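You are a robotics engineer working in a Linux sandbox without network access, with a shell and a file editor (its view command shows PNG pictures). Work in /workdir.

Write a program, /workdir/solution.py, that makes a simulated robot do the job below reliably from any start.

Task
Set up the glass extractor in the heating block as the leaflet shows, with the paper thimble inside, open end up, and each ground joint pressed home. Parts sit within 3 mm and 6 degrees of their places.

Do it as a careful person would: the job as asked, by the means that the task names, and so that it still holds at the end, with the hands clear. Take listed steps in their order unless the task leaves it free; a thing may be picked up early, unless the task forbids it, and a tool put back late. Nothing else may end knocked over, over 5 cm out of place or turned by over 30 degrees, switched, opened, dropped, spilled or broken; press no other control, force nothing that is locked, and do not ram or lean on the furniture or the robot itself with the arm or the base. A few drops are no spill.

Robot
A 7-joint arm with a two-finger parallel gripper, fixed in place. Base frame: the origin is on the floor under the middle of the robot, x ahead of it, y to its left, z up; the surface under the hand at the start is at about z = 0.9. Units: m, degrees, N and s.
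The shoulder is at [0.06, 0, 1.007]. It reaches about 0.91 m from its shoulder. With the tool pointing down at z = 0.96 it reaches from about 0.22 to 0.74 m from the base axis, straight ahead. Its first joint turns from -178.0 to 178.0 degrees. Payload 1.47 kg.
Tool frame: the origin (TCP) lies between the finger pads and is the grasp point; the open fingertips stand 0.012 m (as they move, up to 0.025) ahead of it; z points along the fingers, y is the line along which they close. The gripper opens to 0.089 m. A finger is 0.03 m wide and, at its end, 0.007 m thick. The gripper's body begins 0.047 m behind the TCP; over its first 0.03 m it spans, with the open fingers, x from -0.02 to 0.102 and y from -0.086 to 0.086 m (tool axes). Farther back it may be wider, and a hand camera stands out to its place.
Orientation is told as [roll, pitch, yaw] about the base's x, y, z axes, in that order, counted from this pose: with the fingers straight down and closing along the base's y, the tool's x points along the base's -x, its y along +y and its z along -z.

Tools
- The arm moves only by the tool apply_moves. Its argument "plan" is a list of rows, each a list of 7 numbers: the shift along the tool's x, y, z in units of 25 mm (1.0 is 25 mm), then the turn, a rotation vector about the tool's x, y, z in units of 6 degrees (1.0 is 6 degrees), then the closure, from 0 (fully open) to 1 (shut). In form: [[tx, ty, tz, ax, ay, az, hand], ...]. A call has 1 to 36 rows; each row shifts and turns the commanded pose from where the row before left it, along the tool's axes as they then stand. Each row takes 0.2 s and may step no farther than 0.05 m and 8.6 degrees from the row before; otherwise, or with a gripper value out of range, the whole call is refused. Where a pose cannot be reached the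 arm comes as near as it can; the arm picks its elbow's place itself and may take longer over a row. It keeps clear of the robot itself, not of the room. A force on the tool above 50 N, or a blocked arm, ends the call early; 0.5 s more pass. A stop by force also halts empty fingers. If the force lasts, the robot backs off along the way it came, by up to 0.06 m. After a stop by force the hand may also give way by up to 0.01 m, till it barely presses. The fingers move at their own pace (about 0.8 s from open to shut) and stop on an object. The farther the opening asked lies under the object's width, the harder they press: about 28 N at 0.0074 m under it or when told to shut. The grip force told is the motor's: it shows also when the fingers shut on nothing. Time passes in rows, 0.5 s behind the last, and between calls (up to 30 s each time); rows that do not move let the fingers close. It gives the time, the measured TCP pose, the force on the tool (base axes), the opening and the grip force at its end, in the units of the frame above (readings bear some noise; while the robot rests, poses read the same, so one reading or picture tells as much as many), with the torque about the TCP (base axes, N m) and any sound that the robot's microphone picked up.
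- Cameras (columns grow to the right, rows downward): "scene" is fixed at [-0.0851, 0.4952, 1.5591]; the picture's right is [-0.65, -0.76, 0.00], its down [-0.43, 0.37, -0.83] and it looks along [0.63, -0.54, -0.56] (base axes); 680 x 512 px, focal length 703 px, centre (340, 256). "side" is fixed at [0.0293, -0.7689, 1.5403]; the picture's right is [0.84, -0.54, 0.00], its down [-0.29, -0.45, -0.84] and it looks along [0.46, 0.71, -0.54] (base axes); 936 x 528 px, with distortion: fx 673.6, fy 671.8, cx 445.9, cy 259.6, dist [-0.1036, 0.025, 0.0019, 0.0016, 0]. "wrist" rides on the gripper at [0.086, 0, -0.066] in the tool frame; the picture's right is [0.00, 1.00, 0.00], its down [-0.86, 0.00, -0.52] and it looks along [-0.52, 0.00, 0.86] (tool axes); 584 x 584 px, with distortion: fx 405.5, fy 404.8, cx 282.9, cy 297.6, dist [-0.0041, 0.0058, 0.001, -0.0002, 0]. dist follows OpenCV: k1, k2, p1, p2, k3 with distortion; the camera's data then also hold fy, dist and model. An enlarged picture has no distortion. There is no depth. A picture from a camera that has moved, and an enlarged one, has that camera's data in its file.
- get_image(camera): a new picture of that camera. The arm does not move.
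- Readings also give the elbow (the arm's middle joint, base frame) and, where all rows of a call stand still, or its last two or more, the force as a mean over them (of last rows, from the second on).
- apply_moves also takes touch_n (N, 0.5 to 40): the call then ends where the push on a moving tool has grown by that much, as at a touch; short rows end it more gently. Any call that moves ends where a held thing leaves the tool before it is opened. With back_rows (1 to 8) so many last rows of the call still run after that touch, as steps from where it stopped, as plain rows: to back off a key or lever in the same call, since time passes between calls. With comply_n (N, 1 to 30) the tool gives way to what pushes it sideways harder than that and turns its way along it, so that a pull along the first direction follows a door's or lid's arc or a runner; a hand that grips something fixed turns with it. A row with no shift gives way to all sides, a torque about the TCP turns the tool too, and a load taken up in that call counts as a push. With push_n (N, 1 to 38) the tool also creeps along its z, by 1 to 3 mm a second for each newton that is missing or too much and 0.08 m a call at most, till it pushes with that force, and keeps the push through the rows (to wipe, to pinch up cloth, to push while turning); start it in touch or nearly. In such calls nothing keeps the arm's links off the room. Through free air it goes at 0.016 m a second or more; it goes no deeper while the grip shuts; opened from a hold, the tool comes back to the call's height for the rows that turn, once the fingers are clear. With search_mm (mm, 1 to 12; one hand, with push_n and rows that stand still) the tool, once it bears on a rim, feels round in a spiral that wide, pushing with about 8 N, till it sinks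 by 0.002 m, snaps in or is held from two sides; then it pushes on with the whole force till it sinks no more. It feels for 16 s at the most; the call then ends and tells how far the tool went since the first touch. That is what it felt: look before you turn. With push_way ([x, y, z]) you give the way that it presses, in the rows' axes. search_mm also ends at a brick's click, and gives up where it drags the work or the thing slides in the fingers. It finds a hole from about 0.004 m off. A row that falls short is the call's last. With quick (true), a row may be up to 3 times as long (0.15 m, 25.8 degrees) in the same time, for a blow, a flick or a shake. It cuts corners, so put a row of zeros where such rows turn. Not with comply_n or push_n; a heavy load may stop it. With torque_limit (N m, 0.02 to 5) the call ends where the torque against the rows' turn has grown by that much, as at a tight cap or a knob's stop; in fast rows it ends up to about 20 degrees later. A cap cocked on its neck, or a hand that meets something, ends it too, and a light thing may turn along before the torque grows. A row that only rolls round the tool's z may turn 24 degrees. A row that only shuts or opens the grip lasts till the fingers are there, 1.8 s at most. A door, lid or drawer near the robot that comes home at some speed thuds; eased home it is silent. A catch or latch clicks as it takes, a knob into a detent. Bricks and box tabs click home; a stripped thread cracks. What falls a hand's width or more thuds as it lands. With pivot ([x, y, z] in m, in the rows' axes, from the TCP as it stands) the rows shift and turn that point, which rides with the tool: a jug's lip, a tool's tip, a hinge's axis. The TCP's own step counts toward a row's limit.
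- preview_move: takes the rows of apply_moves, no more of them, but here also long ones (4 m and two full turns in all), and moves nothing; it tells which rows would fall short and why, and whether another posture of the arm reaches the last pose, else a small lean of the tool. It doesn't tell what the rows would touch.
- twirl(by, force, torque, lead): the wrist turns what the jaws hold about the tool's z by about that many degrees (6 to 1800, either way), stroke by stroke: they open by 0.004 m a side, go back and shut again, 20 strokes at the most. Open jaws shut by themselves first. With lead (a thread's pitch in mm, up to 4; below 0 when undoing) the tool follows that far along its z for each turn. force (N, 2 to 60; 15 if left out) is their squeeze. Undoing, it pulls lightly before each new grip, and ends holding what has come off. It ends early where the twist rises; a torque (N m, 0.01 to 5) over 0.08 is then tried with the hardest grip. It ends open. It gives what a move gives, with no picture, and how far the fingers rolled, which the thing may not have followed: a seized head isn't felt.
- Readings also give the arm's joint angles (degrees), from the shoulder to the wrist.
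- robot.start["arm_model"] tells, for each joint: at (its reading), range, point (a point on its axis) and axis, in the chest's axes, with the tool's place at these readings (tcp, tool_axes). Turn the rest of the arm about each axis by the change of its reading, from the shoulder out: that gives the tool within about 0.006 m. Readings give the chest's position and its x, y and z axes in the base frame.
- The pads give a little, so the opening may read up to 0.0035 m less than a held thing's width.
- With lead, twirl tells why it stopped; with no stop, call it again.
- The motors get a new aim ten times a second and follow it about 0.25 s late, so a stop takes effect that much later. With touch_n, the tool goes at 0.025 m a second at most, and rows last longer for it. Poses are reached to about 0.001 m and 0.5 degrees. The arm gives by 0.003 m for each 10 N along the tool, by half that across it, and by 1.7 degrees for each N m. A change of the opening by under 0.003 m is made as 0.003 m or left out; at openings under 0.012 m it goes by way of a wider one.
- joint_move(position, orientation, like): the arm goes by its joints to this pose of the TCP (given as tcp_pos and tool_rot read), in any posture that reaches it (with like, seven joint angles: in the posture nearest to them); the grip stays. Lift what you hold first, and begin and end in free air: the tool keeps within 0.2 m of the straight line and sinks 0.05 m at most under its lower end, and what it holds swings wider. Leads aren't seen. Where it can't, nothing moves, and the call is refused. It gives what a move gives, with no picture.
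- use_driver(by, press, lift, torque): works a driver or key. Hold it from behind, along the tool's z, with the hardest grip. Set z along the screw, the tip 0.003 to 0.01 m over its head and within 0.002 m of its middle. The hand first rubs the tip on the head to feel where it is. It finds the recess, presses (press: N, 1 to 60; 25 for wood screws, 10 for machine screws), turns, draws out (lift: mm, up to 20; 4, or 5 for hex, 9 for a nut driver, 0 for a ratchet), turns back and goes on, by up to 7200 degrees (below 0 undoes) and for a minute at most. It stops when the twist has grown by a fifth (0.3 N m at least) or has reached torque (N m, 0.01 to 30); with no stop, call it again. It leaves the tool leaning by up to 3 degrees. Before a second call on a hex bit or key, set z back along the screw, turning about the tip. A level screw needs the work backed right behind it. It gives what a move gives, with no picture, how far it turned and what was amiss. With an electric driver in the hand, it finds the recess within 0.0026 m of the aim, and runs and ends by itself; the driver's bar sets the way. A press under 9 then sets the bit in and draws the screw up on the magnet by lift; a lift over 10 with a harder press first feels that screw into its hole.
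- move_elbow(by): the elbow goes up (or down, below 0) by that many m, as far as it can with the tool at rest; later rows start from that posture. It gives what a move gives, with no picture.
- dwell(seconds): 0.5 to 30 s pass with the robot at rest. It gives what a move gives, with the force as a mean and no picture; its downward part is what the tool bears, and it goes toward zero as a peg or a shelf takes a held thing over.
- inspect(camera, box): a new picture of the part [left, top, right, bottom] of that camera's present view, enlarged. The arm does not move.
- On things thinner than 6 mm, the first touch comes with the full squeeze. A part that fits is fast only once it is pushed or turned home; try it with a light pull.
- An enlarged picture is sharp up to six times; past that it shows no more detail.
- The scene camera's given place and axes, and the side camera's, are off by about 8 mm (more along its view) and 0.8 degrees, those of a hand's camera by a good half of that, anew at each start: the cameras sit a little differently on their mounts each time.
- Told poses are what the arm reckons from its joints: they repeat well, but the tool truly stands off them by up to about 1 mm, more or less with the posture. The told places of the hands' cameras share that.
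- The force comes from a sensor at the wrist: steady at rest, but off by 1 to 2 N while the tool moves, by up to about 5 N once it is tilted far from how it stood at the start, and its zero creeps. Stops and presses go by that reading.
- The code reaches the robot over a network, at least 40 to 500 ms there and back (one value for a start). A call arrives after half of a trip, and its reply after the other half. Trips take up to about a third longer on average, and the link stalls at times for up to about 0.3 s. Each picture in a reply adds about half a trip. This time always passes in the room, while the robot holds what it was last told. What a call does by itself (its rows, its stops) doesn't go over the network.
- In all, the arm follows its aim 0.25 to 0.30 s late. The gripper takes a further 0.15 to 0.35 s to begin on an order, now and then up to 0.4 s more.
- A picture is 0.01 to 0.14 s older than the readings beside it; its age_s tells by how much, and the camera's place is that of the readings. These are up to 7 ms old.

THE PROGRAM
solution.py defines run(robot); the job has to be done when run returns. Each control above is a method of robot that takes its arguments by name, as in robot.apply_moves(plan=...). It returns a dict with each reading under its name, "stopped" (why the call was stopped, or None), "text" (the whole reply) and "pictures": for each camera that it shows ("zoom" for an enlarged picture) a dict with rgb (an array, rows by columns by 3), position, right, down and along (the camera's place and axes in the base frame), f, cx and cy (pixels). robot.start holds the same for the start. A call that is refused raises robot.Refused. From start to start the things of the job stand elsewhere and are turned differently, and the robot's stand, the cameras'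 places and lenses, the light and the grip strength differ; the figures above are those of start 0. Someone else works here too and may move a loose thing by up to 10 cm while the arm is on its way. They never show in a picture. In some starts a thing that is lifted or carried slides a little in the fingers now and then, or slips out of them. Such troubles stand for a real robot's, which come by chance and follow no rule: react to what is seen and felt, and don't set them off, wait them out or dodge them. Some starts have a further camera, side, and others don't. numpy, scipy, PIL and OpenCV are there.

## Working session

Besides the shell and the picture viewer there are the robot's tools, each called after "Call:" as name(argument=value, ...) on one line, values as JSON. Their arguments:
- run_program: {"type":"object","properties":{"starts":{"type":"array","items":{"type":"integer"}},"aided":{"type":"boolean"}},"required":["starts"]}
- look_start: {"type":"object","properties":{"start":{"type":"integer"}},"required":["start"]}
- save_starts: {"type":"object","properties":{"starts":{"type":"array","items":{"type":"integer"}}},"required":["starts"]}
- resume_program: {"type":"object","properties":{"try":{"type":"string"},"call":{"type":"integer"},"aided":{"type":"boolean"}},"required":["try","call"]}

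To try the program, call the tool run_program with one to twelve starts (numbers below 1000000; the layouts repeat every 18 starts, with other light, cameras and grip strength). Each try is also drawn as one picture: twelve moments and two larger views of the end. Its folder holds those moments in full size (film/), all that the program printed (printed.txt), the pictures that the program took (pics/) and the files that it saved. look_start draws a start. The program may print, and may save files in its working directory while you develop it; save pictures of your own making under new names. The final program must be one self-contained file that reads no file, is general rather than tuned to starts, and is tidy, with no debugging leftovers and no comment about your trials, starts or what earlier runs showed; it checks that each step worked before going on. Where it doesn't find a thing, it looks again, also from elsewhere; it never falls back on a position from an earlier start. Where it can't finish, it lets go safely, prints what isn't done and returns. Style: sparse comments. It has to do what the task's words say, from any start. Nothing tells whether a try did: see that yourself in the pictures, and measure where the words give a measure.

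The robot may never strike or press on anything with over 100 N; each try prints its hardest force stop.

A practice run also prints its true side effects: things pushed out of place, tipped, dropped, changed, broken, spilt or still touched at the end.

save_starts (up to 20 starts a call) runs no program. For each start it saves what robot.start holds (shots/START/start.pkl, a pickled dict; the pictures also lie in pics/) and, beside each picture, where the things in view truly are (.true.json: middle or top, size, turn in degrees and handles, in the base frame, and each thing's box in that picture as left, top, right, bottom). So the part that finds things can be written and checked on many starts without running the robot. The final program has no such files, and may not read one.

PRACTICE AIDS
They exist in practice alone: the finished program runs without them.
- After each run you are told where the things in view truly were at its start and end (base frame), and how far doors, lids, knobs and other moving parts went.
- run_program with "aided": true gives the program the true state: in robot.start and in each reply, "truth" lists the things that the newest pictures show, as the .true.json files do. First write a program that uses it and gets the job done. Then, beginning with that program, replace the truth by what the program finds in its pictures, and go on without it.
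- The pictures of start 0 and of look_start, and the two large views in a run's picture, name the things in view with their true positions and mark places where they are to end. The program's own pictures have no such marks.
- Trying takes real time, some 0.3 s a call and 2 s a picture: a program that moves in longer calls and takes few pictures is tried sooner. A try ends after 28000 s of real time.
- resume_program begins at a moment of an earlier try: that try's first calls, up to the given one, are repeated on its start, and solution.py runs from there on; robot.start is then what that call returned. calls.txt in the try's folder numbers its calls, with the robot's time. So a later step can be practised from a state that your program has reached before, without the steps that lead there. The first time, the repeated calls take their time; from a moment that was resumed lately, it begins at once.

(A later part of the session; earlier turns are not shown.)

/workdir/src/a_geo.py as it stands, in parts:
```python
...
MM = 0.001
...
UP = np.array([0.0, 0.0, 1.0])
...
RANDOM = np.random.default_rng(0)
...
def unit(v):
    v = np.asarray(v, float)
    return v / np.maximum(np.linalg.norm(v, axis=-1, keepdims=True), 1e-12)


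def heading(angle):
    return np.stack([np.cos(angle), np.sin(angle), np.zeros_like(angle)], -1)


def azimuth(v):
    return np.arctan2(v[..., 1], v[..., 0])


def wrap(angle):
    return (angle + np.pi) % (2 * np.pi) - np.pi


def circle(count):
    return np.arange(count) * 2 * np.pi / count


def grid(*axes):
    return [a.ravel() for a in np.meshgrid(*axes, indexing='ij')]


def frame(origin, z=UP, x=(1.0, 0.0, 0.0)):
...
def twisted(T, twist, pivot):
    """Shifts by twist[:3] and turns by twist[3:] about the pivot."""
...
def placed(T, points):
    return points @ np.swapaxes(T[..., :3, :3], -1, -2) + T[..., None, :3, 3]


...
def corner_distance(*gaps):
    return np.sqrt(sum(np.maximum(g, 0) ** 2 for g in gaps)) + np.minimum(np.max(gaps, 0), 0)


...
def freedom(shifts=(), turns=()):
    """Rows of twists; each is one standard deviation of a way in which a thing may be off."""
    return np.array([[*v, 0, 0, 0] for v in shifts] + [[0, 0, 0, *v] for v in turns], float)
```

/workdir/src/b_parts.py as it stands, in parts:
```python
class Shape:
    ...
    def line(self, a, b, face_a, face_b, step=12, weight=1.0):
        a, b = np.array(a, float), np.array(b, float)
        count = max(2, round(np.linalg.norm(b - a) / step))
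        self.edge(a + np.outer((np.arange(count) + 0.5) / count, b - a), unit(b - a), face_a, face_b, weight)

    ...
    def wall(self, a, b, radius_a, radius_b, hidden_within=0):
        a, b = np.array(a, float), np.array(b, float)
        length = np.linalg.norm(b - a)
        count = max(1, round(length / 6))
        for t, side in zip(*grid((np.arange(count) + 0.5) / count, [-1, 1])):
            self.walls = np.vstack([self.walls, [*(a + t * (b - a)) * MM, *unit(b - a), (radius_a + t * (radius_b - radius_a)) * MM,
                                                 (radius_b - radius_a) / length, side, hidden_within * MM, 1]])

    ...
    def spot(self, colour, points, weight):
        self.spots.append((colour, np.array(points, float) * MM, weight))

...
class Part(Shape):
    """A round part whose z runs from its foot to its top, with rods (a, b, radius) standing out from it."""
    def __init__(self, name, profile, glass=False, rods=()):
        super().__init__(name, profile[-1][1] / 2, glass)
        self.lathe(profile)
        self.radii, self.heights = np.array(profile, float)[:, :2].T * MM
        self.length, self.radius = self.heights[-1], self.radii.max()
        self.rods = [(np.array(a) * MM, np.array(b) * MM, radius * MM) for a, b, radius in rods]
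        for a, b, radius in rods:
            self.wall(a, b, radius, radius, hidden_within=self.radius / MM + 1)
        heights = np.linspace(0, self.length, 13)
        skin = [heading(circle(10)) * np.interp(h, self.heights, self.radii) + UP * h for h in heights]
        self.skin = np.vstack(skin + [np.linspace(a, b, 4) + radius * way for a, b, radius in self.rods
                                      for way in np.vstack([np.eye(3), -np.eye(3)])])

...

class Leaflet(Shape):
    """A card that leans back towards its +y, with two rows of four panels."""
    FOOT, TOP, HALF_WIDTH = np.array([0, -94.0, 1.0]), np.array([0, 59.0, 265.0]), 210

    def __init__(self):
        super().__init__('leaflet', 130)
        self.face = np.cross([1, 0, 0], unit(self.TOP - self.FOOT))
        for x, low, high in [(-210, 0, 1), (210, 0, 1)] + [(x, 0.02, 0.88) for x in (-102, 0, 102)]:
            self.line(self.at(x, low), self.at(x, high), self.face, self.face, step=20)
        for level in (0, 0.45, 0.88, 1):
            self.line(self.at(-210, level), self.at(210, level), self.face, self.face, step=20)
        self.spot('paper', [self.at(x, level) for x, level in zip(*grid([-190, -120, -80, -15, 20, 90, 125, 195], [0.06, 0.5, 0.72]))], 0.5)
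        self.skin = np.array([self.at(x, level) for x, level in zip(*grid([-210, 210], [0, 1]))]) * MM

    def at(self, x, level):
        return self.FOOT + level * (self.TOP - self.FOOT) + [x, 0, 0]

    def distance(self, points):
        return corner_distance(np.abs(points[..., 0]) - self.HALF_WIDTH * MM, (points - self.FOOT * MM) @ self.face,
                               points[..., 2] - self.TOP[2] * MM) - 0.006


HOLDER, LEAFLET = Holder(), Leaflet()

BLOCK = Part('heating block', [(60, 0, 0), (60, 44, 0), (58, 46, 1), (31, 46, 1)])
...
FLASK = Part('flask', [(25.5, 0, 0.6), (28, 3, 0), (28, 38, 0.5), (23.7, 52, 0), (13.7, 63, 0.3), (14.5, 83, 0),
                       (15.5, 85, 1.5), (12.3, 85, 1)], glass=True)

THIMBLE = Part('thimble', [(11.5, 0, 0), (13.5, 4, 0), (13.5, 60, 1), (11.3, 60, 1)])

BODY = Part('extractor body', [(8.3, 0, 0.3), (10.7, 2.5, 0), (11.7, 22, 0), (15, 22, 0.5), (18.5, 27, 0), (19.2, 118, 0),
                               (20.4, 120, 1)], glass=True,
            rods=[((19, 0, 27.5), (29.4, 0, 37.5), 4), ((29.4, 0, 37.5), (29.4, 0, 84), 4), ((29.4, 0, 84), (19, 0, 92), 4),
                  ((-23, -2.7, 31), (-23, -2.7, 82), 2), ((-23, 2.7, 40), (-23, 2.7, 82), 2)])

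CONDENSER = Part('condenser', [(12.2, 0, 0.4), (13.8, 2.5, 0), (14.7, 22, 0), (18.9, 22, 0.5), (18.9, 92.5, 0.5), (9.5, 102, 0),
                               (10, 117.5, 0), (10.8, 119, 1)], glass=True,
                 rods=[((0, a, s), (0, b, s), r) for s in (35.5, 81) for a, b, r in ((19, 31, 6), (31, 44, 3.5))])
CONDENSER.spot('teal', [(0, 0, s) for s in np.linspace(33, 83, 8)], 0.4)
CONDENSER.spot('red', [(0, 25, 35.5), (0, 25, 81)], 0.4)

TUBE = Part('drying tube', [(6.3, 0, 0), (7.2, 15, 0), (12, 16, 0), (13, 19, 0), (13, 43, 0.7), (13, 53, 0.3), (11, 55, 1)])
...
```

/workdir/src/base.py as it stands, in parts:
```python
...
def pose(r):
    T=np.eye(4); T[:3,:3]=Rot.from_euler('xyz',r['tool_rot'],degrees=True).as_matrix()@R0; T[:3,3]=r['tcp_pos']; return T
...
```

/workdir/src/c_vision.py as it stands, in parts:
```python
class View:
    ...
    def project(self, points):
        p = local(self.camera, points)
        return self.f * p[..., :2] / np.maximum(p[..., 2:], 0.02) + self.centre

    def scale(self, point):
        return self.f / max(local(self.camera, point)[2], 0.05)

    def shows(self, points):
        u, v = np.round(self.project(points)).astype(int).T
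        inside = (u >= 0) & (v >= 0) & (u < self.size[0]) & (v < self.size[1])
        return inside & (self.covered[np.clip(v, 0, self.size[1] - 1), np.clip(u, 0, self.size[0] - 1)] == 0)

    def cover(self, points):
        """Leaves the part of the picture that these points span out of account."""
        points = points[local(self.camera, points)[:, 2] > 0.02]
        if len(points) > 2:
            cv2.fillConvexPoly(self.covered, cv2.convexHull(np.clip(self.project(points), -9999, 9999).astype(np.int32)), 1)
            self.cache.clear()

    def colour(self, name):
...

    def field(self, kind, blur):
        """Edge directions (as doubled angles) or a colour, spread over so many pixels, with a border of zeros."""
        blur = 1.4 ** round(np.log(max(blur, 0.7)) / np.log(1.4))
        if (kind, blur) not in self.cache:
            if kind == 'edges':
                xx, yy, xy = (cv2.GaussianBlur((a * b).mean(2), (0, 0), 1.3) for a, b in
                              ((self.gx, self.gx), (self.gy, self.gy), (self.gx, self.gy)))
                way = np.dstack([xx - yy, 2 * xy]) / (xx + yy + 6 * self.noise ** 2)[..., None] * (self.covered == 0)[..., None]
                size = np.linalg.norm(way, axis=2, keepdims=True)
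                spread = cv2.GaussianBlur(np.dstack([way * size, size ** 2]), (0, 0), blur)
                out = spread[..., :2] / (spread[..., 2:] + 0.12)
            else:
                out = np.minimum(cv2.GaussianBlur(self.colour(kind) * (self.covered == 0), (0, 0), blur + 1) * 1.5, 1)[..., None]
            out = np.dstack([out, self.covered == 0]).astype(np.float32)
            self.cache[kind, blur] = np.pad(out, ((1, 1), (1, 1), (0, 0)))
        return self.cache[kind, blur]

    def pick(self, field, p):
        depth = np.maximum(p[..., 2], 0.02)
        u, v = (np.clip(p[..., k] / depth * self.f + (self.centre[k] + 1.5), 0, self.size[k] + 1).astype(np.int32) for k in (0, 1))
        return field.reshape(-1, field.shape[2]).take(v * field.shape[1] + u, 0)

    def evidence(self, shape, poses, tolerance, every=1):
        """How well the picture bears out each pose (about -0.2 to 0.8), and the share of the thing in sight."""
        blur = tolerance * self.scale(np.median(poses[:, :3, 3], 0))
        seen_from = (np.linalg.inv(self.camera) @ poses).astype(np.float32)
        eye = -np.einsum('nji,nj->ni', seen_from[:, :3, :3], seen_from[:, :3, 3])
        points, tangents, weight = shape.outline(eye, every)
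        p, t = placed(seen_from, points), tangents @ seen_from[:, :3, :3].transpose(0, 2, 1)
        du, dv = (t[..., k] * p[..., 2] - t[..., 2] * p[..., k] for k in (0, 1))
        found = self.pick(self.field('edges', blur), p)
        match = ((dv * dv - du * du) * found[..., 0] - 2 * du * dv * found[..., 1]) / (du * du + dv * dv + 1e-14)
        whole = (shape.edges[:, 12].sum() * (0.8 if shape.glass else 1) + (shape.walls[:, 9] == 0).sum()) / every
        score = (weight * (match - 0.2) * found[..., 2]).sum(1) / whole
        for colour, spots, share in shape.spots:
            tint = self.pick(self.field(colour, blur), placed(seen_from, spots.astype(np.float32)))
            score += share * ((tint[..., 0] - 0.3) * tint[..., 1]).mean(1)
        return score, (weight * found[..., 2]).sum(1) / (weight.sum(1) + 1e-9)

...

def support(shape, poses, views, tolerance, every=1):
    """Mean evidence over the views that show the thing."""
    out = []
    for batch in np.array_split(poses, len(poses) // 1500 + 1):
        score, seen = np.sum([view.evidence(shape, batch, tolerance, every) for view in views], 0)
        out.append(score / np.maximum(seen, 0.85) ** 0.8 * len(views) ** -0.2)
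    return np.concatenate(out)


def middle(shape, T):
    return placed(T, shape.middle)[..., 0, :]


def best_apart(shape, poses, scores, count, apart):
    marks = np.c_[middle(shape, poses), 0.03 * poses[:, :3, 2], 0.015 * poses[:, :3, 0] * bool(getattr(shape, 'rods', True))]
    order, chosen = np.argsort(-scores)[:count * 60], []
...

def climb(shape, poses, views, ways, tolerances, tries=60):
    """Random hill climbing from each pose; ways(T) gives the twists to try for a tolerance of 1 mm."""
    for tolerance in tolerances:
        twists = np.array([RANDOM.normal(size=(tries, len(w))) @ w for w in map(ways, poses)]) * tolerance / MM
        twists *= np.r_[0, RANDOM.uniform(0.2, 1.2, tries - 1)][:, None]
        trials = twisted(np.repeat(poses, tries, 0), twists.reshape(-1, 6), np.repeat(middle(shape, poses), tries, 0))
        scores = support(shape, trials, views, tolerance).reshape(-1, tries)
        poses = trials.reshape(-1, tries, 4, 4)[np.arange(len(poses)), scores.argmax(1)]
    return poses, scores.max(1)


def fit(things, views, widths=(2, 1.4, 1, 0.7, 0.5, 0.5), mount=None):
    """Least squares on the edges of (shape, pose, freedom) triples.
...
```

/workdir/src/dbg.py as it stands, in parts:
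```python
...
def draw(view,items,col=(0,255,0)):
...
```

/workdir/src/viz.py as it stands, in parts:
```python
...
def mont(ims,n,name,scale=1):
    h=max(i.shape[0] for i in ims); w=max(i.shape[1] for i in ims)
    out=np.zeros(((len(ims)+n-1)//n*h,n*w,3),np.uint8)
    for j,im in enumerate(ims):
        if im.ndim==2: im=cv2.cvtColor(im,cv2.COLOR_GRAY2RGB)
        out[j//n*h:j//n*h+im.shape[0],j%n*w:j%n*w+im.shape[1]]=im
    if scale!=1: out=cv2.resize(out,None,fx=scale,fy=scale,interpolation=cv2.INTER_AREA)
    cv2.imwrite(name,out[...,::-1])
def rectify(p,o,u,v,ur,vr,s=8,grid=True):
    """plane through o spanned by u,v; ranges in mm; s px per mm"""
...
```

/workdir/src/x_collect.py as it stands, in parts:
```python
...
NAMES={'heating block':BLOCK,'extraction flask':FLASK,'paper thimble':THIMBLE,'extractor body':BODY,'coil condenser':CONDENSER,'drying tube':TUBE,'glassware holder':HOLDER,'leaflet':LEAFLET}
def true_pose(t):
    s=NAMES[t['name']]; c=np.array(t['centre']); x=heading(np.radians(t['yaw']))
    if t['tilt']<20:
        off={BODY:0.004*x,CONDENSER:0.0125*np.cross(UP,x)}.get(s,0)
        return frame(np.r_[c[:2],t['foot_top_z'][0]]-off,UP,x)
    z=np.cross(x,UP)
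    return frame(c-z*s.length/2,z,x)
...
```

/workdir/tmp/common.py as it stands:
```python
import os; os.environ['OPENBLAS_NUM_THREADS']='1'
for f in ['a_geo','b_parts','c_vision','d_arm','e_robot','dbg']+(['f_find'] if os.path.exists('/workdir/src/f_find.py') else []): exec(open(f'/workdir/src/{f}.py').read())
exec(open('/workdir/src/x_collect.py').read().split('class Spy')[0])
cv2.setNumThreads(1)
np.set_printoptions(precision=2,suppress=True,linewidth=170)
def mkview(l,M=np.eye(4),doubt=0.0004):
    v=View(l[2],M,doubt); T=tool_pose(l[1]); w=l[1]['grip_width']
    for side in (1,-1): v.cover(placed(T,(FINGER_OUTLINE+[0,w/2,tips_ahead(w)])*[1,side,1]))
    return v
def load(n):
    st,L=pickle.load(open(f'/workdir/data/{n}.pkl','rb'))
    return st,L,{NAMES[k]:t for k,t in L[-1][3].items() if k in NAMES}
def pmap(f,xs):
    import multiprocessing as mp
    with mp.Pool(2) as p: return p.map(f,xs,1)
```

```bash
cd /workdir; cat > tmp/t6.py <<'E'
exec(open('tmp/common.py').read())
cal=pickle.load(open('data/cal.pkl','rb'))
ims=[]
for n in (3,10,6,0):
    st,L,tr=load(n); T0=true_pose(tr[LEAFLET]); M=cal[n][0]
    vs=[mkview(l,M) for l in L[:4]]
    (T,),S,_=fit([(LEAFLET,T0,freedom(np.eye(3)*0.01,np.eye(3)*0.05))],vs,(8,6,4,3,2,1.4,1))
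    D=np.linalg.inv(T0)@T; print(n,S,placed(D,np.array([LEAFLET.FOOT,LEAFLET.TOP])*MM)*1000)
    v=max(vs,key=lambda v:v.shows(placed(T,LEAFLET.edges[:,:3])).sum())
    p=dict(rgb=v.rgb,position=v.camera[:3,3],right=v.camera[:3,0],down=v.camera[:3,1],along=v.camera[:3,2],f=v.f,cx=v.centre[0]+.5,cy=v.centre[1]+.5)
    ims.append(rectify(p,placed(T,LEAFLET.FOOT[None]*MM)[0],T[:3,0],-T[:3,:3]@unit(LEAFLET.TOP-LEAFLET.FOOT),(-220,220),(-220,20),2,False))
    im=ims[-1]
    for x in (-210,-102,0,102,210): cv2.line(im,((x+220)*2,400),((x+220)*2,470),(0,255,0))
    for y in (0,50,100,150): cv2.line(im,(0,(220-y)*2),(60,(220-y)*2),(0,255,0))
mont(ims,2,'tmp/a.png')
E
python3 tmp/t6.py
```

```text
3 [np.float64(0.6483559208019137)] [[  0.98 -97.25   6.65]
 [  1.06  59.92 268.18]]
10 [np.float64(0.6851846150145229)] [[ -0.82 -94.87   5.55]
 [  0.37  58.08 269.58]]
6 [np.float64(0.7473463852489501)] [[  0.22 -96.13   7.06]
 [  0.59  58.89 269.88]]
0 [np.float64(0.7109911746458867)] [[ -0.43 -96.13   7.29]
 [ -0.49  58.8  270.16]]
```

View /workdir/tmp/a.png

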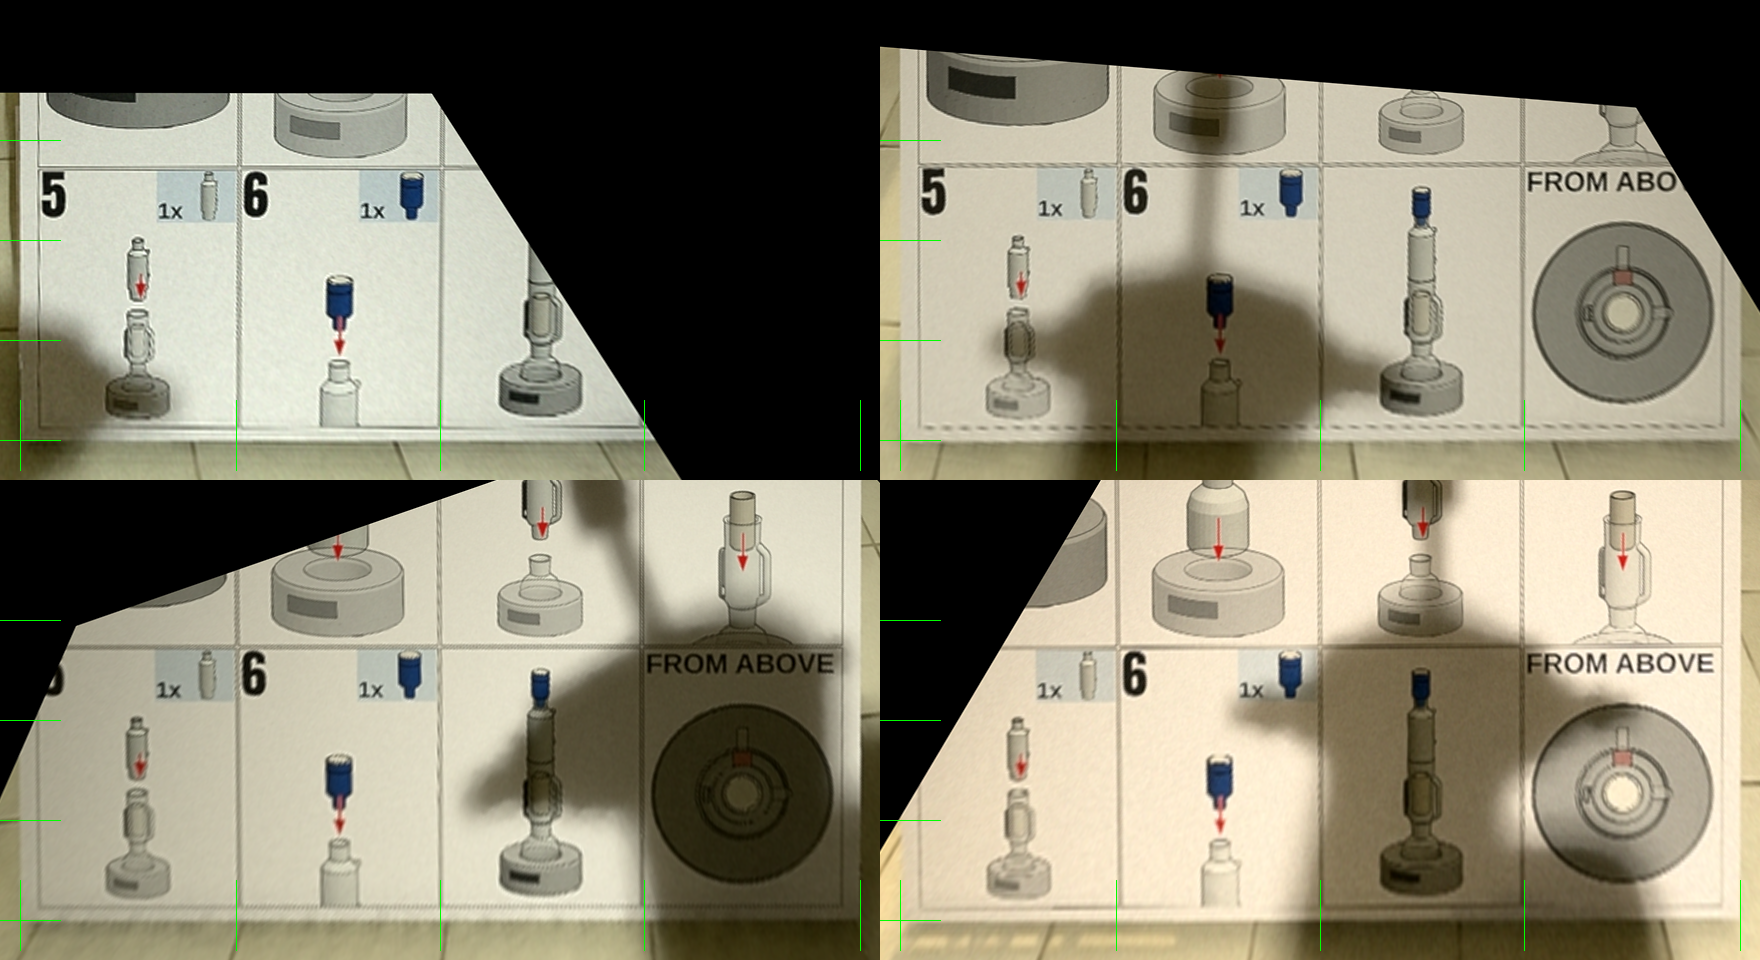

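```bash
cd /workdir; python3 - <<'E'
s=open('src/b_parts.py').read()
a=s.index('class Leaflet'); b=s.index('HOLDER, LEAFLET =')
s=s[:a]+'''class Leaflet(Shape):
    """A card that leans back towards its +y, with two rows of four panels."""
    FOOT, SLOPE, FACE = np.array([0, -96, 6.5]), np.array([0, 0.5, 0.866]), np.array([0, -0.866, 0.5])

    def __init__(self):
        super().__init__('leaflet', 60)
        for x, high in [(-210, 140), (210, 140)] + [(x, 200) for x in np.linspace(-201, 201, 5)]:
            self.line(self.at(x, 7), self.at(x, high), self.FACE, self.FACE, step=20)
        for up in (0, 7, 137):
            self.line(self.at(-205, up), self.at(205, up), self.FACE, self.FACE, step=20)
        self.spot('paper', [self.at(x, up) for x, up in zip(*grid([-190, -115, -85, -15, 15, 88, 110, 195], [18, 100]))], 0.5)
        self.skin = np.array([self.at(x, up) for x, up in zip(*grid([-214, 214], [-8, 300]))]) * MM

    def at(self, x, up):
        return self.FOOT + up * self.SLOPE + [x, 0, 0]

    def distance(self, points):
        return corner_distance(np.abs(points[..., 0]) - 0.21, (points - self.FOOT * MM) @ self.FACE, points[..., 2] - 0.268,
                               -0.096 - points[..., 1]) - 0.002


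'''+s[b:]
s=s.replace("""        self.rods = [(np.array(a) * MM""","""        self.bare = Part(name, profile, glass) if rods else self
        self.rods = [(np.array(a) * MM""")
s=s.replace("""CONDENSER.spot('teal', [(0, 0, s) for s in np.linspace(33, 83, 8)], 0.4)
""","""CONDENSER.spot('teal', [(0, 0, s) for s in np.linspace(33, 83, 8)], 0.4)
CONDENSER.bare.spots = CONDENSER.spots[:]
""")
s=s.replace("""THIMBLE = Part('thimble', [(11.5, 0, 0), (13.5, 4, 0), (13.5, 60, 1), (11.3, 60, 1)])
""","""THIMBLE = Part('thimble', [(11.5, 0, 0), (13.5, 4, 0), (13.5, 60, 1), (11.3, 60, 1)])
""")
open('src/b_parts.py','w').write(s)
s=open('src/c_vision.py').read()
a=s.index('def support'); b=s.index('def middle')
s=s[:a]+'''def support(shape, poses, views, tolerance, every=1):
    """Mean evidence over the views that show the thing."""
    score, seen = np.zeros((2, len(poses)))
    centres = middle(shape, poses)
    for view in views:
        slack = 0.5 * shape.span * view.scale(centres.mean(0))
        inside = np.flatnonzero((np.abs(view.project(centres) - view.size / 2) < view.size / 2 + slack).all(1))
        for batch in np.array_split(inside, len(inside) // 600 + 1) if len(inside) else ():
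            evidence, share = view.evidence(shape, poses[batch], tolerance, every)
            score[batch] += evidence
            seen[batch] += share
    return score / np.maximum(seen, 0.85) ** 0.8 * min(len(views), 2) ** -0.2


'''+s[b:]
open('src/c_vision.py','w').write(s)
E
cat > src/f_find.py <<'E'
SLIDING = freedom(np.eye(3)[:2] * MM)
TURNING = freedom(np.eye(3)[:2] * MM, [UP * 0.008])


def upright(T):
    return T[2, 2] > 0.95


def liberty(shape, T):
    """Ways in which a thing that rests so may be off, scaled to about 1 mm."""
    if not isinstance(shape, Part):
        return freedom(np.eye(3)[:2] * MM, [UP * 1.3 * MM / shape.span])
    axis = T[:3, 2]
    roll = [axis * 0.1] if shape.rods else []
    if T[2, 2] > 0.9999:
        return freedom(np.eye(3)[:2] * MM, roll)
    across = unit(np.cross(axis, UP))
    return freedom([1.5 * MM * axis, MM * across, 0.25 * MM * UP], [0.025 * np.cross(axis, across), 0.008 * across, *roll])


def standing(shape, spots):
    return frame(spots, UP, heading(RANDOM.uniform(0, 2 * np.pi, len(spots))))


def lying(part, spots, pitch=0.0):
    """Poses with random turns whose middle is one radius above each spot."""
    turn, roll = RANDOM.uniform(0, 2 * np.pi, (2, len(spots)))
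    axis = heading(turn) * np.cos(pitch + 0 * turn)[:, None] + np.outer(np.sin(pitch + 0 * turn), UP)
    side = Rotation.from_rotvec(axis * roll[:, None]).apply(heading(turn + np.pi / 2))
    return frame(spots + UP * (part.radius - MM) - axis * part.length / 2, axis, side)


def rolled(shape, poses, count):
    return (poses[:, None] @ frame(0.0, UP, heading(circle(count)))).reshape(-1, 4, 4)


def search(shape, poses, views, tolerance, count=4):
    """The best few of many guesses, each improved, with their scores."""
    bare = getattr(shape, 'bare', shape)
    poses, _ = best_apart(bare, poses, support(bare, poses, views, tolerance, 3), 40 * count, 2 * tolerance)
    poses, scores = climb(bare, poses, views, tolerance * np.array([0.9, 0.6]), 30)
    poses, _ = best_apart(bare, poses, scores, 4 * count, 2 * tolerance)
    if bare is not shape:
        ends = twisted(poses, np.c_[0 * poses[:, :3, 3], np.pi * poses[:, :3, 0]], middle(shape, poses))
        poses = np.vstack([poses, ends[ends[:, 2, 2] > -0.9]])
        poses = rolled(shape, climb(bare, poses, views, tolerance * np.array([0.9, 0.6, 0.4]))[0], 24)
        poses, _ = best_apart(shape, poses, support(shape, poses, views, 0.5 * tolerance), 6 * count, 2 * tolerance)
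    poses, scores = climb(shape, poses, views, tolerance * np.array([0.6, 0.45, 0.35, 0.3]))
    return best_apart(shape, poses, scores, count, 5 * tolerance)

E
python3 - <<'E'
s=open('/workdir/src/c_vision.py').read()
s=s.replace('''def climb(shape, poses, views, ways, tolerances, tries=60):
    """Random hill climbing from each pose; ways(T) gives the twists to try for a tolerance of 1 mm."""
    for tolerance in tolerances:
        twists = np.array([RANDOM.normal(size=(tries, len(w))) @ w for w in map(ways, poses)]) * tolerance / MM
''','''def climb(shape, poses, views, tolerances, tries=60):
    """Random hill climbing from each pose."""
    ways = [liberty(shape, T) for T in poses]
    for tolerance in tolerances:
        twists = np.array([RANDOM.normal(size=(tries, len(w))) @ w for w in ways]) * tolerance / MM
''')
open('/workdir/src/c_vision.py','w').write(s)
E
cat > tmp/t7.py <<'E'
exec(open('tmp/common.py').read())
def spots(views,n):
    c=np.array([v.camera[:3,3] for v in views]); lo,hi=c.min(0)-0.3,c.max(0)+0.3
    p=RANDOM.uniform(lo,hi,(int(n*np.prod((hi-lo)[:2])),3)); p[:,2]=0.9
    r=np.hypot(p[:,0],p[:,1])
    return p[(r>0.28)&(r<0.95)]
def one(n):
    st,L,tr=load(n); P={s:true_pose(t) for s,t in tr.items()}
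    vs=[mkview(l) for l in L[:4]]; txt='%2d'%n
    for s,dens,tol in ((BLOCK,2e4,6),(HOLDER,1e5,7),(LEAFLET,1e5,8)):
        t=time.time(); sp=spots(vs,dens); poses=standing(s,sp)
        if s is LEAFLET: poses=frame(sp,UP,heading(azimuth(sp)-np.pi/2+RANDOM.uniform(-0.7,0.7,len(sp))))
        T,S=search(s,poses,vs,tol*MM,3)
        e=np.linalg.norm(T[:,:2,3]-P[s][:2,3],axis=1)*1000; dy=np.degrees(wrap(azimuth(T[0,:3,0])-azimuth(P[s][:3,0])))
        txt+=' | %s %s e%.0f y%.0f %.1fs'%(s.name[:4],S,e[0],dy*(s is not BLOCK),time.time()-t)
    print(txt,flush=True)
pmap(one,range(18))
E
time python3 tmp/t7.py | sort -s -n -k1,1
```

```text
 0 | heat [0.72 0.32 0.2 ] e2 y-0 1.4s | hold [0.91 0.45 0.33] e0 y-0 1.4s | leaf [0.76 0.49 0.48] e0 y0 1.6s
 1 | heat [0.82 0.43] e4 y0 1.4s | hold [0.91 0.45 0.42] e3 y0 1.4s | leaf [0.88 0.7  0.62] e6 y0 1.5s
 2 | heat [0.71 0.43 0.19] e1 y-0 1.3s | hold [0.94 0.47 0.35] e1 y-0 1.4s | leaf [0.83 0.66 0.63] e3 y0 1.5s
 3 | heat [0.63 0.43 0.31] e1 y0 1.3s | hold [0.8  0.36 0.33] e2 y-0 1.3s | leaf [0.95 0.73 0.68] e2 y1 1.5s
 4 | heat [0.72 0.23 0.23] e8 y0 1.5s | hold [0.88 0.38 0.38] e6 y-0 1.7s | leaf [0.84 0.77 0.63] e5 y1 1.7s
 5 | heat [0.66 0.45 0.26] e7 y-0 1.9s | hold [0.83 0.37 0.35] e10 y0 1.6s | leaf [0.75 0.69 0.57] e12 y0 1.7s
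 6 | heat [0.75 0.19 0.18] e5 y-0 1.3s | hold [0.76 0.38 0.37] e4 y1 1.4s | leaf [0.89 0.79 0.67] e6 y0 1.5s
 7 | heat [0.77 0.37 0.37] e3 y0 1.2s | hold [0.86 0.45 0.43] e1 y-1 1.4s | leaf [0.89 0.71 0.64] e2 y-1 1.5s
 8 | heat [0.74 0.34 0.28] e1 y-0 1.2s | hold [0.81 0.36 0.36] e2 y-1 1.4s | leaf [0.86 0.71 0.59] e2 y1 1.5s
 9 | heat [0.76 0.43 0.25] e6 y-0 1.2s | hold [0.88 0.36 0.36] e6 y-0 1.4s | leaf [0.99 0.82 0.72] e7 y-1 1.6s
10 | heat [0.7  0.41 0.27] e6 y-0 1.1s | hold [0.72 0.26 0.24] e5 y-1 1.5s | leaf [0.89 0.73 0.66] e4 y-1 1.5s
11 | heat [0.79 0.52 0.24] e6 y0 1.3s | hold [0.9  0.49 0.48] e4 y0 1.4s | leaf [0.95 0.8  0.72] e3 y0 1.5s
12 | heat [0.7  0.46 0.24] e6 y-0 1.2s | hold [0.86 0.42 0.3 ] e6 y1 1.4s | leaf [0.85 0.61 0.59] e6 y1 1.5s
13 | heat [0.72 0.22 0.22] e7 y0 1.2s | hold [0.69 0.27 0.25] e7 y0 1.4s | leaf [0.91 0.83 0.69] e5 y-0 1.4s
14 | heat [0.8  0.25 0.21] e2 y0 1.3s | hold [0.67 0.38 0.34] e2 y0 1.4s | leaf [0.81 0.65 0.55] e2 y1 2.8s
15 | heat [0.59 0.42 0.24] e2 y0 1.3s | hold [0.8  0.4  0.37] e2 y-1 1.6s | leaf [0.92 0.79 0.73] e3 y-1 3.0s
16 | heat [0.7  0.28 0.15] e4 y0 1.1s | hold [0.95 0.39 0.36] e3 y1 1.4s | leaf [0.88 0.76 0.66] e4 y-0 1.5s
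17 | heat [0.8  0.49 0.25] e3 y-0 1.2s | hold [0.89 0.5  0.41] e1 y-1 1.3s | leaf [0.93 0.73 0.64] e6 y-0 1.6s
real	0m41.743s
user	1m15.056s
sys	0m2.020s
```

```bash
cd /workdir; python3 - <<'E'
s=open('src/b_parts.py').read()
s=s.replace("""        self.spot('paper',""","""        for a, b in zip(circle(10), circle(10) + 0.3):
            self.line(*(self.at(151 + 45 * np.cos(t), 63 + 45 * np.sin(t)) for t in (a, b)), self.FACE, self.FACE)
        self.spot('blue', [self.at(-50, 70), self.at(-14, 126)], 0.25)
        self.spot('paper',""")
open('src/b_parts.py','w').write(s)
E
cat > tmp/t8.py <<'E'
exec(open('tmp/t7.py').read().split('def one')[0])
def one(n):
    st,L,tr=load(n); P={s:true_pose(t) for s,t in tr.items()}
    t0={NAMES[k]:t for k,t in L[3][3].items() if k in NAMES}; P={s:true_pose(t) for s,t in t0.items()}
    vs=[mkview(l) for l in L[:4]]; txt='%2d'%n
    big=[BLOCK,HOLDER,LEAFLET]
    R,S,M=fit([(s,P[s],liberty(s,P[s])*10) for s in big],vs,(6,4,3,2,1.4,1),mount=np.eye(4))
    def cov(s,T):
        for v in vs: v.cover(placed(T,s.skin))
    cov(LEAFLET,R[2]); cov(BLOCK,R[0])
    for s,dens,tol in ((TUBE,1e5,3),(CONDENSER,2e5,4),(FLASK,1e5,3),(THIMBLE,1e5,2.5),(BODY,5e5,3)):
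        t=time.time(); sp=spots(vs,dens)
        if s is TUBE: sp[:,2]=0.921
        poses=lying(s,sp) if s.rods else standing(s,sp)
        T,S=search(s,poses,vs,tol*MM,3)
        e=np.linalg.norm((middle(s,T)-t0[s]['centre'])[:,:2],axis=1)*1000
        txt+=' | %s %s e%s %.0fs'%(s.name[:4],S,e.astype(int) if e[0]>18 else int(e[0]),time.time()-t)
        cov(s,T[0])
        if s is TUBE: cov(HOLDER,R[1])
        if s.rods: res[s.name]=T[0]
    print(txt,flush=True)
    return res.copy()
res={}
pickle.dump(pmap(one,range(18)),open('data/coarse.pkl','wb'))
E
time python3 tmp/t8.py | sort -s -n -k1,1
```

```text
 0 | dryi [0.32 0.25 0.18] e0 2s | cond [0.76 0.7  0.32] e10 4s | flas [0.42 0.25 0.2 ] e0 4s | thim [0.61 0.41 0.36] e1 1s | extr [0.76 0.76 0.74] e[85 94 81] 5s
 1 | dryi [0.43 0.27 0.25] e2 2s | cond [0.65 0.58 0.32] e12 4s | flas [0.46 0.2  0.16] e0 4s | thim [0.57 0.25 0.24] e0 1s | extr [0.64 0.62 0.62] e[208 203 230] 5s
 2 | dryi [0.29 0.23 0.23] e2 1s | cond [0.39 0.38 0.37] e12 3s | flas [0.4  0.18 0.18] e2 2s | thim [0.57 0.37 0.25] e2 2s | extr [0.66 0.65 0.64] e[65 71 82] 5s
 3 | dryi [0.48 0.23 0.23] e1 2s | cond [0.44 0.41 0.31] e10 4s | flas [0.5  0.26 0.2 ] e1 2s | thim [0.55 0.26 0.25] e0 2s | extr [0.6  0.54 0.52] e[213 309 628] 5s
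 4 | dryi [0.39 0.19 0.13] e1 2s | cond [0.62 0.51 0.25] e10 4s | flas [0.41 0.17 0.16] e1 2s | thim [0.55 0.24 0.23] e1 2s | extr [0.63 0.58 0.57] e[214 215 214] 5s
 5 | dryi [0.3  0.25 0.21] e3 2s | cond [0.7  0.6  0.35] e11 3s | flas [0.5  0.21 0.11] e1 2s | thim [0.62 0.33 0.28] e2 2s | extr [0.61 0.57 0.54] e[229 300 296] 5s
 6 | dryi [0.34 0.21 0.19] e1 2s | cond [0.32 0.32 0.32] e[406 406 406] 4s | flas [0.48 0.15 0.14] e0 2s | thim [0.65 0.31 0.3 ] e0 2s | extr [0.54 0.54 0.51] e[644 841 840] 5s
 7 | dryi [0.38 0.31 0.28] e1 2s | cond [0.51 0.44 0.35] e8 4s | flas [0.51 0.24 0.2 ] e2 2s | thim [0.52 0.33 0.33] e1 2s | extr [0.65 0.64 0.63] e[388 387 155] 5s
 8 | dryi [0.47 0.33 0.33] e2 2s | cond [0.74 0.65 0.38] e14 3s | flas [0.52 0.21 0.19] e2 2s | thim [0.53 0.36 0.32] e1 2s | extr [0.64 0.64 0.59] e[133 544 136] 5s
 9 | dryi [0.36 0.19 0.16] e0 2s | cond [0.38 0.37 0.37] e[234 234 233] 3s | flas [0.42 0.19 0.15] e1 2s | thim [0.55 0.28 0.28] e1 2s | extr [0.72 0.6  0.6 ] e[218 147 180] 5s
10 | dryi [0.33 0.29 0.27] e[467   1  76] 2s | cond [0.8  0.76 0.28] e12 4s | flas [0.48 0.21 0.21] e2 2s | thim [0.48 0.4  0.38] e[ 91  11 198] 2s | extr [0.59 0.57 0.56] e[825 554 809] 5s
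11 | dryi [0.47 0.22 0.21] e2 2s | cond [0.66 0.56 0.27] e11 4s | flas [0.49 0.2  0.17] e1 2s | thim [0.55 0.36 0.29] e0 2s | extr [0.61 0.6  0.6 ] e[445 408 485] 5s
12 | dryi [0.35 0.35 0.23] e[674   1 359] 2s | cond [0.69 0.68 0.42] e10 3s | flas [0.48 0.22 0.19] e1 2s | thim [0.38 0.33 0.33] e2 1s | extr [0.7  0.69 0.68] e[111  85 111] 6s
13 | dryi [0.5  0.45 0.26] e[ 72   0 373] 2s | cond [0.53 0.51 0.3 ] e13 4s | flas [0.48 0.23 0.16] e2 2s | thim [0.57 0.34 0.31] e1 2s | extr [0.63 0.62 0.61] e[281 485 211] 6s
14 | dryi [0.28 0.24 0.2 ] e1 2s | cond [0.75 0.61 0.28] e12 4s | flas [0.4  0.16 0.14] e0 2s | thim [0.63 0.25 0.23] e0 2s | extr [0.68 0.68 0.63] e[175 549 103] 5s
15 | dryi [0.26 0.25 0.24] e1 2s | cond [0.69 0.56 0.33] e12 4s | flas [0.5  0.26 0.19] e1 2s | thim [0.57 0.29 0.29] e1 2s | extr [0.52 0.51 0.5 ] e[239 241 386] 5s
16 | dryi [0.35 0.31 0.28] e1 2s | cond [0.94 0.82 0.48] e9 4s | flas [0.47 0.24 0.19] e1 2s | thim [0.61 0.38 0.29] e1 1s | extr [0.73 0.73 0.73] e[167 180 180] 6s
17 | dryi [0.33 0.23 0.21] e3 1s | cond [0.85 0.79 0.28] e10 3s | flas [0.47 0.17 0.17] e2 2s | thim [0.57 0.33 0.29] e2 2s | extr [0.67 0.62 0.61] e[347 383 373] 5s
real	2m15.928s
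user	4m3.621s
sys	0m5.016s
```

```bash
cd /workdir; cat > tmp/t9.py <<'E'
exec(open('tmp/common.py').read())
co=pickle.load(open('data/coarse.pkl','rb')); cal=pickle.load(open('data/cal.pkl','rb'))
ims=[]
for n in (0,4,9,12,15,16):
    st,L,tr=load(n); vs=[mkview(l,cal[n][0]) for l in L[:4]]
    for c,T in ((np.array(tr[BODY]['centre']),None),(middle(BODY,co[n][BODY.name]),co[n][BODY.name])):
        v=min(vs,key=lambda v:np.abs(v.project(c)-[292,230]).max())
        u=np.clip(v.project(c),80,504).astype(int); sl=np.s_[u[1]-80:u[1]+80,u[0]-80:u[0]+80]
        im=v.rgb if T is None else draw(v,[(BODY,T)])
        f=v.field('edges',1)[1:-1,1:-1]; hsv=np.dstack([np.arctan2(f[...,1],f[...,0])*90/np.pi%180,255+0*f[...,0],np.clip(np.hypot(f[...,0],f[...,1])*255,0,255)]).astype('u1')
        ims+=[cv2.resize(a[sl],None,fx=2,fy=2,interpolation=cv2.INTER_CUBIC) for a in ([im,cv2.cvtColor(hsv,cv2.COLOR_HSV2RGB)] if T is None else [im])]
mont(ims,6,'tmp/a.png')
E
python3 tmp/t9.py
```

```text
(no output)
```

View /workdir/tmp/a.png

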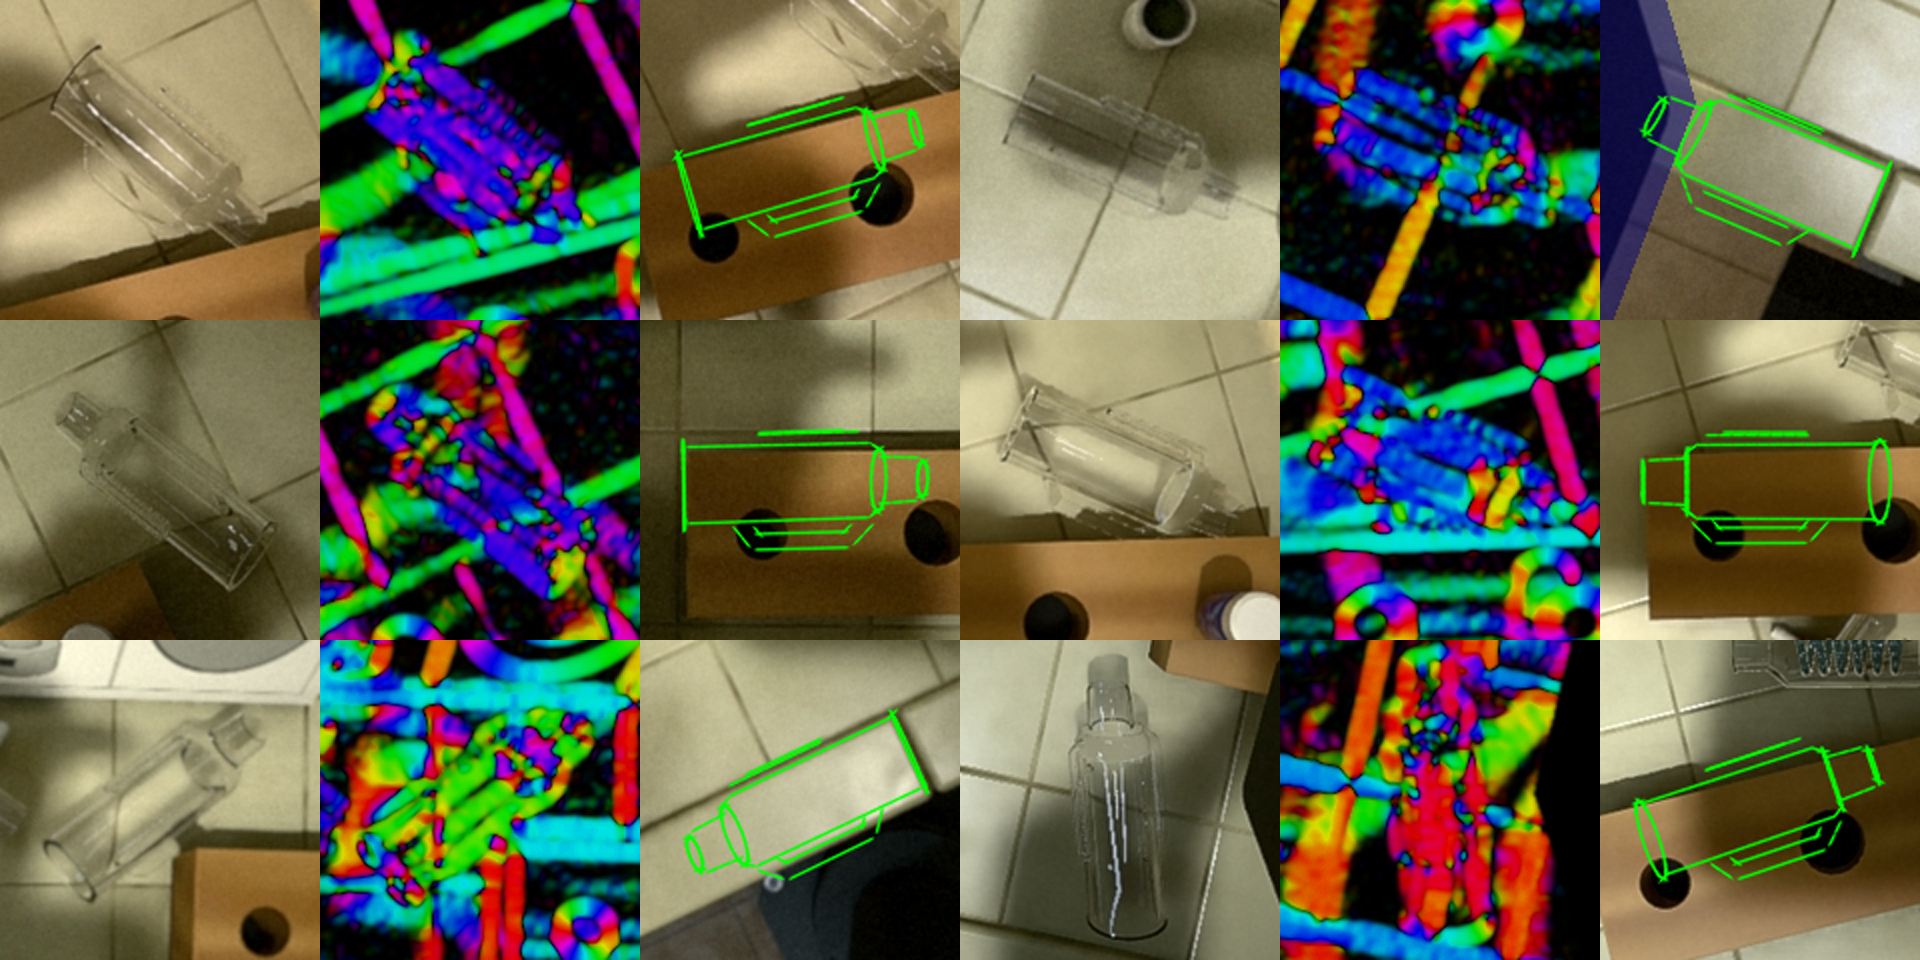

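```bash
cd /workdir; python3 - <<'E'
s=open('src/c_vision.py').read()
a=s.index('    def field('); b=s.index('    def pick(')
s=s[:a]+'''    def sharp_edges(self):
        """Directions of sharp edges as doubled angles, of a length up to 1; soft shadows give none."""
        if 'sharp' not in self.cache:
            gx, gy = (g - cv2.GaussianBlur(g, (0, 0), 2) for g in (self.gx, self.gy))
            xx, yy, xy = (cv2.GaussianBlur((a * b).mean(2), (0, 0), 1.2) for a, b in ((gx, gx), (gy, gy), (gx, gy)))
            power = xx + yy
            usual = np.median(power[self.covered == 0]) + 0.02
            way = np.dstack([xx - yy, 2 * xy]) / (power + 4 * usual + 0.2 * cv2.dilate(power, np.ones((7, 7))))[..., None]
            self.cache['sharp'] = 1.2 * way * (self.covered == 0)[..., None]
        return self.cache['sharp']

    def field(self, kind, blur):
        """Edge directions, glints or a colour, spread over so many pixels, with a border of zeros."""
        blur = 1.4 ** round(np.log(max(blur, 0.7)) / np.log(1.4))
        if (kind, blur) not in self.cache:
            way = self.sharp_edges()
            size = np.linalg.norm(way, axis=2, keepdims=True)
            if kind == 'edges':
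                spread = cv2.GaussianBlur(np.dstack([way * size, size ** 2]), (0, 0), blur)
                out = spread[..., :2] / (spread[..., 2:] + 0.12)
            elif kind == 'glints':
                out = np.clip(cv2.GaussianBlur(size, (0, 0), 4 + blur) * 4 - 0.6, 0, 1)
            else:
                out = np.minimum(cv2.GaussianBlur(self.colour(kind) * (self.covered == 0), (0, 0), blur + 1) * 1.5, 1)
            out = np.dstack([out, self.covered == 0]).astype(np.float32)
            self.cache[kind, blur] = np.pad(out, ((1, 1), (1, 1), (0, 0)))
        return self.cache[kind, blur]

'''+s[b:]
s=s.replace("(shape.walls[:, 9] == 0).sum()) / every","np.where(shape.walls[:, 9] == 0, 1, 0.6) @ shape.walls[:, 10]) / every")
s=s.replace("cv2.fillConvexPoly(self.covered, cv2.convexHull(np.clip(self.project(points), -9999, 9999).astype(np.int32)), 1)",
"""hull = cv2.convexHull(np.clip(self.project(points), -9999, 9999).astype(np.int32))
            cv2.fillConvexPoly(self.covered, hull, 1)
            cv2.polylines(self.covered, [hull], True, 1, 7)""")
open('src/c_vision.py','w').write(s)
s=open('src/b_parts.py').read()
s=s.replace("""CONDENSER = Part(""","""BODY.spot('glints', [(0, 0, s) for s in np.linspace(6, 114, 10)], 0.3)
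BODY.bare.spots = BODY.spots

CONDENSER = Part(""").replace("40), (-23, 2.7, 82), 2)])\n\nBODY","40), (-23, 2.7, 82), 2)])\nBODY")
s=s.replace("side, hidden_within * MM, 1]])","side, hidden_within * MM, 0.6 if hidden_within else 1]])")
open('src/b_parts.py','w').write(s)
E
python3 tmp/t9.py; time python3 tmp/t8.py | sort -s -n -k1,1
```

```text
 0 | dryi [0.25 0.15 0.12] e0 1s | cond [0.66 0.6  0.27] e9 3s | flas [0.4  0.12 0.09] e0 2s | thim [0.59 0.17 0.16] e0 1s | extr [0.59 0.55 0.54] e[425 425 425] 5s
 1 | dryi [0.33 0.21 0.18] e1 1s | cond [0.6  0.54 0.25] e12 3s | flas [0.44 0.16 0.14] e0 2s | thim [0.55 0.23 0.19] e1 1s | extr [0.55 0.53 0.52] e[220 208   2] 5s
 2 | dryi [0.24 0.18 0.12] e2 2s | cond [0.33 0.32 0.22] e12 3s | flas [0.38 0.08 0.08] e1 1s | thim [0.53 0.16 0.14] e1 1s | extr [0.36 0.34 0.33] e4 6s
 3 | dryi [0.38 0.22 0.21] e1 2s | cond [0.49 0.46 0.24] e10 3s | flas [0.45 0.14 0.12] e1 1s | thim [0.55 0.17 0.15] e0 1s | extr [0.38 0.37 0.36] e[230 230 243] 5s
 4 | dryi [0.32 0.16 0.16] e1 1s | cond [0.62 0.47 0.24] e10 4s | flas [0.39 0.13 0.1 ] e1 2s | thim [0.52 0.21 0.16] e1 1s | extr [0.28 0.28 0.28] e[323 214   4] 5s
 5 | dryi [0.22 0.15 0.14] e3 2s | cond [0.7  0.62 0.4 ] e11 3s | flas [0.47 0.11 0.1 ] e2 2s | thim [0.58 0.24 0.22] e1 1s | extr [0.51 0.48 0.47] e[570 570 613] 5s
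 6 | dryi [0.31 0.11 0.11] e9 1s | cond [0.58 0.42 0.25] e14 3s | flas [0.43 0.1  0.08] e1 1s | thim [0.6  0.2  0.17] e0 1s | extr [0.37 0.33 0.32] e[371 372   0] 5s
 7 | dryi [0.32 0.26 0.21] e1 1s | cond [0.51 0.41 0.36] e8 3s | flas [0.45 0.17 0.13] e0 1s | thim [0.48 0.19 0.18] e2 1s | extr [0.63 0.6  0.55] e[550 551 550] 5s
 8 | dryi [0.39 0.32 0.3 ] e1 1s | cond [0.67 0.59 0.32] e14 3s | flas [0.49 0.09 0.09] e1 3s | thim [0.48 0.31 0.2 ] e2 3s | extr [0.41 0.4  0.4 ] e[542   2  24] 6s
 9 | dryi [0.29 0.16 0.08] e0 1s | cond [0.25 0.25 0.23] e[269 269 230] 3s | flas [0.39 0.12 0.1 ] e1 2s | thim [0.52 0.2  0.2 ] e1 1s | extr [0.32 0.32 0.3 ] e[482 482 482] 6s
10 | dryi [0.3  0.26 0.25] e[467   0  76] 1s | cond [0.8  0.72 0.28] e13 3s | flas [0.45 0.11 0.09] e2 2s | thim [0.3 0.2 0.2] e13 1s | extr [0.57 0.54 0.52] e15 5s
11 | dryi [0.42 0.17 0.14] e2 1s | cond [0.64 0.6  0.2 ] e12 3s | flas [0.47 0.11 0.11] e0 2s | thim [0.51 0.25 0.23] e0 1s | extr [0.47 0.46 0.44] e2 5s
12 | dryi [0.34 0.28 0.14] e[673   1 347] 1s | cond [0.64 0.62 0.32] e9 4s | flas [0.45 0.11 0.11] e1 2s | thim [0.23 0.19 0.16] e[148 221 585] 1s | extr [0.57 0.57 0.52] e[380 382 380] 5s
13 | dryi [0.42 0.39 0.18] e[ 72   0 495] 1s | cond [0.48 0.46 0.21] e13 3s | flas [0.46 0.15 0.08] e1 2s | thim [0.54 0.2  0.2 ] e1 1s | extr [0.58 0.57 0.5 ] e[293 293 294] 5s
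14 | dryi [0.26 0.21 0.17] e1 2s | cond [0.24 0.24 0.18] e[350 350 178] 4s | flas [0.37 0.08 0.06] e1 2s | thim [0.6  0.16 0.15] e0 1s | extr [0.45 0.4  0.37] e1 6s
15 | dryi [0.23 0.22 0.14] e2 2s | cond [0.55 0.42 0.3 ] e11 4s | flas [0.45 0.1  0.09] e1 2s | thim [0.54 0.17 0.14] e0 1s | extr [0.35 0.35 0.34] e1 5s
16 | dryi [0.3  0.3  0.25] e2 1s | cond [0.87 0.75 0.4 ] e8 4s | flas [0.44 0.15 0.1 ] e1 2s | thim [0.54 0.19 0.17] e2 1s | extr [0.42 0.41 0.4 ] e4 6s
17 | dryi [0.29 0.18 0.14] e3 1s | cond [0.81 0.75 0.25] e10 4s | flas [0.42 0.13 0.12] e2 1s | thim [0.52 0.23 0.22] e2 1s | extr [0.66 0.58 0.58] e[345 346 345] 6s
real	2m4.096s
user	3m49.033s
sys	0m5.535s
```

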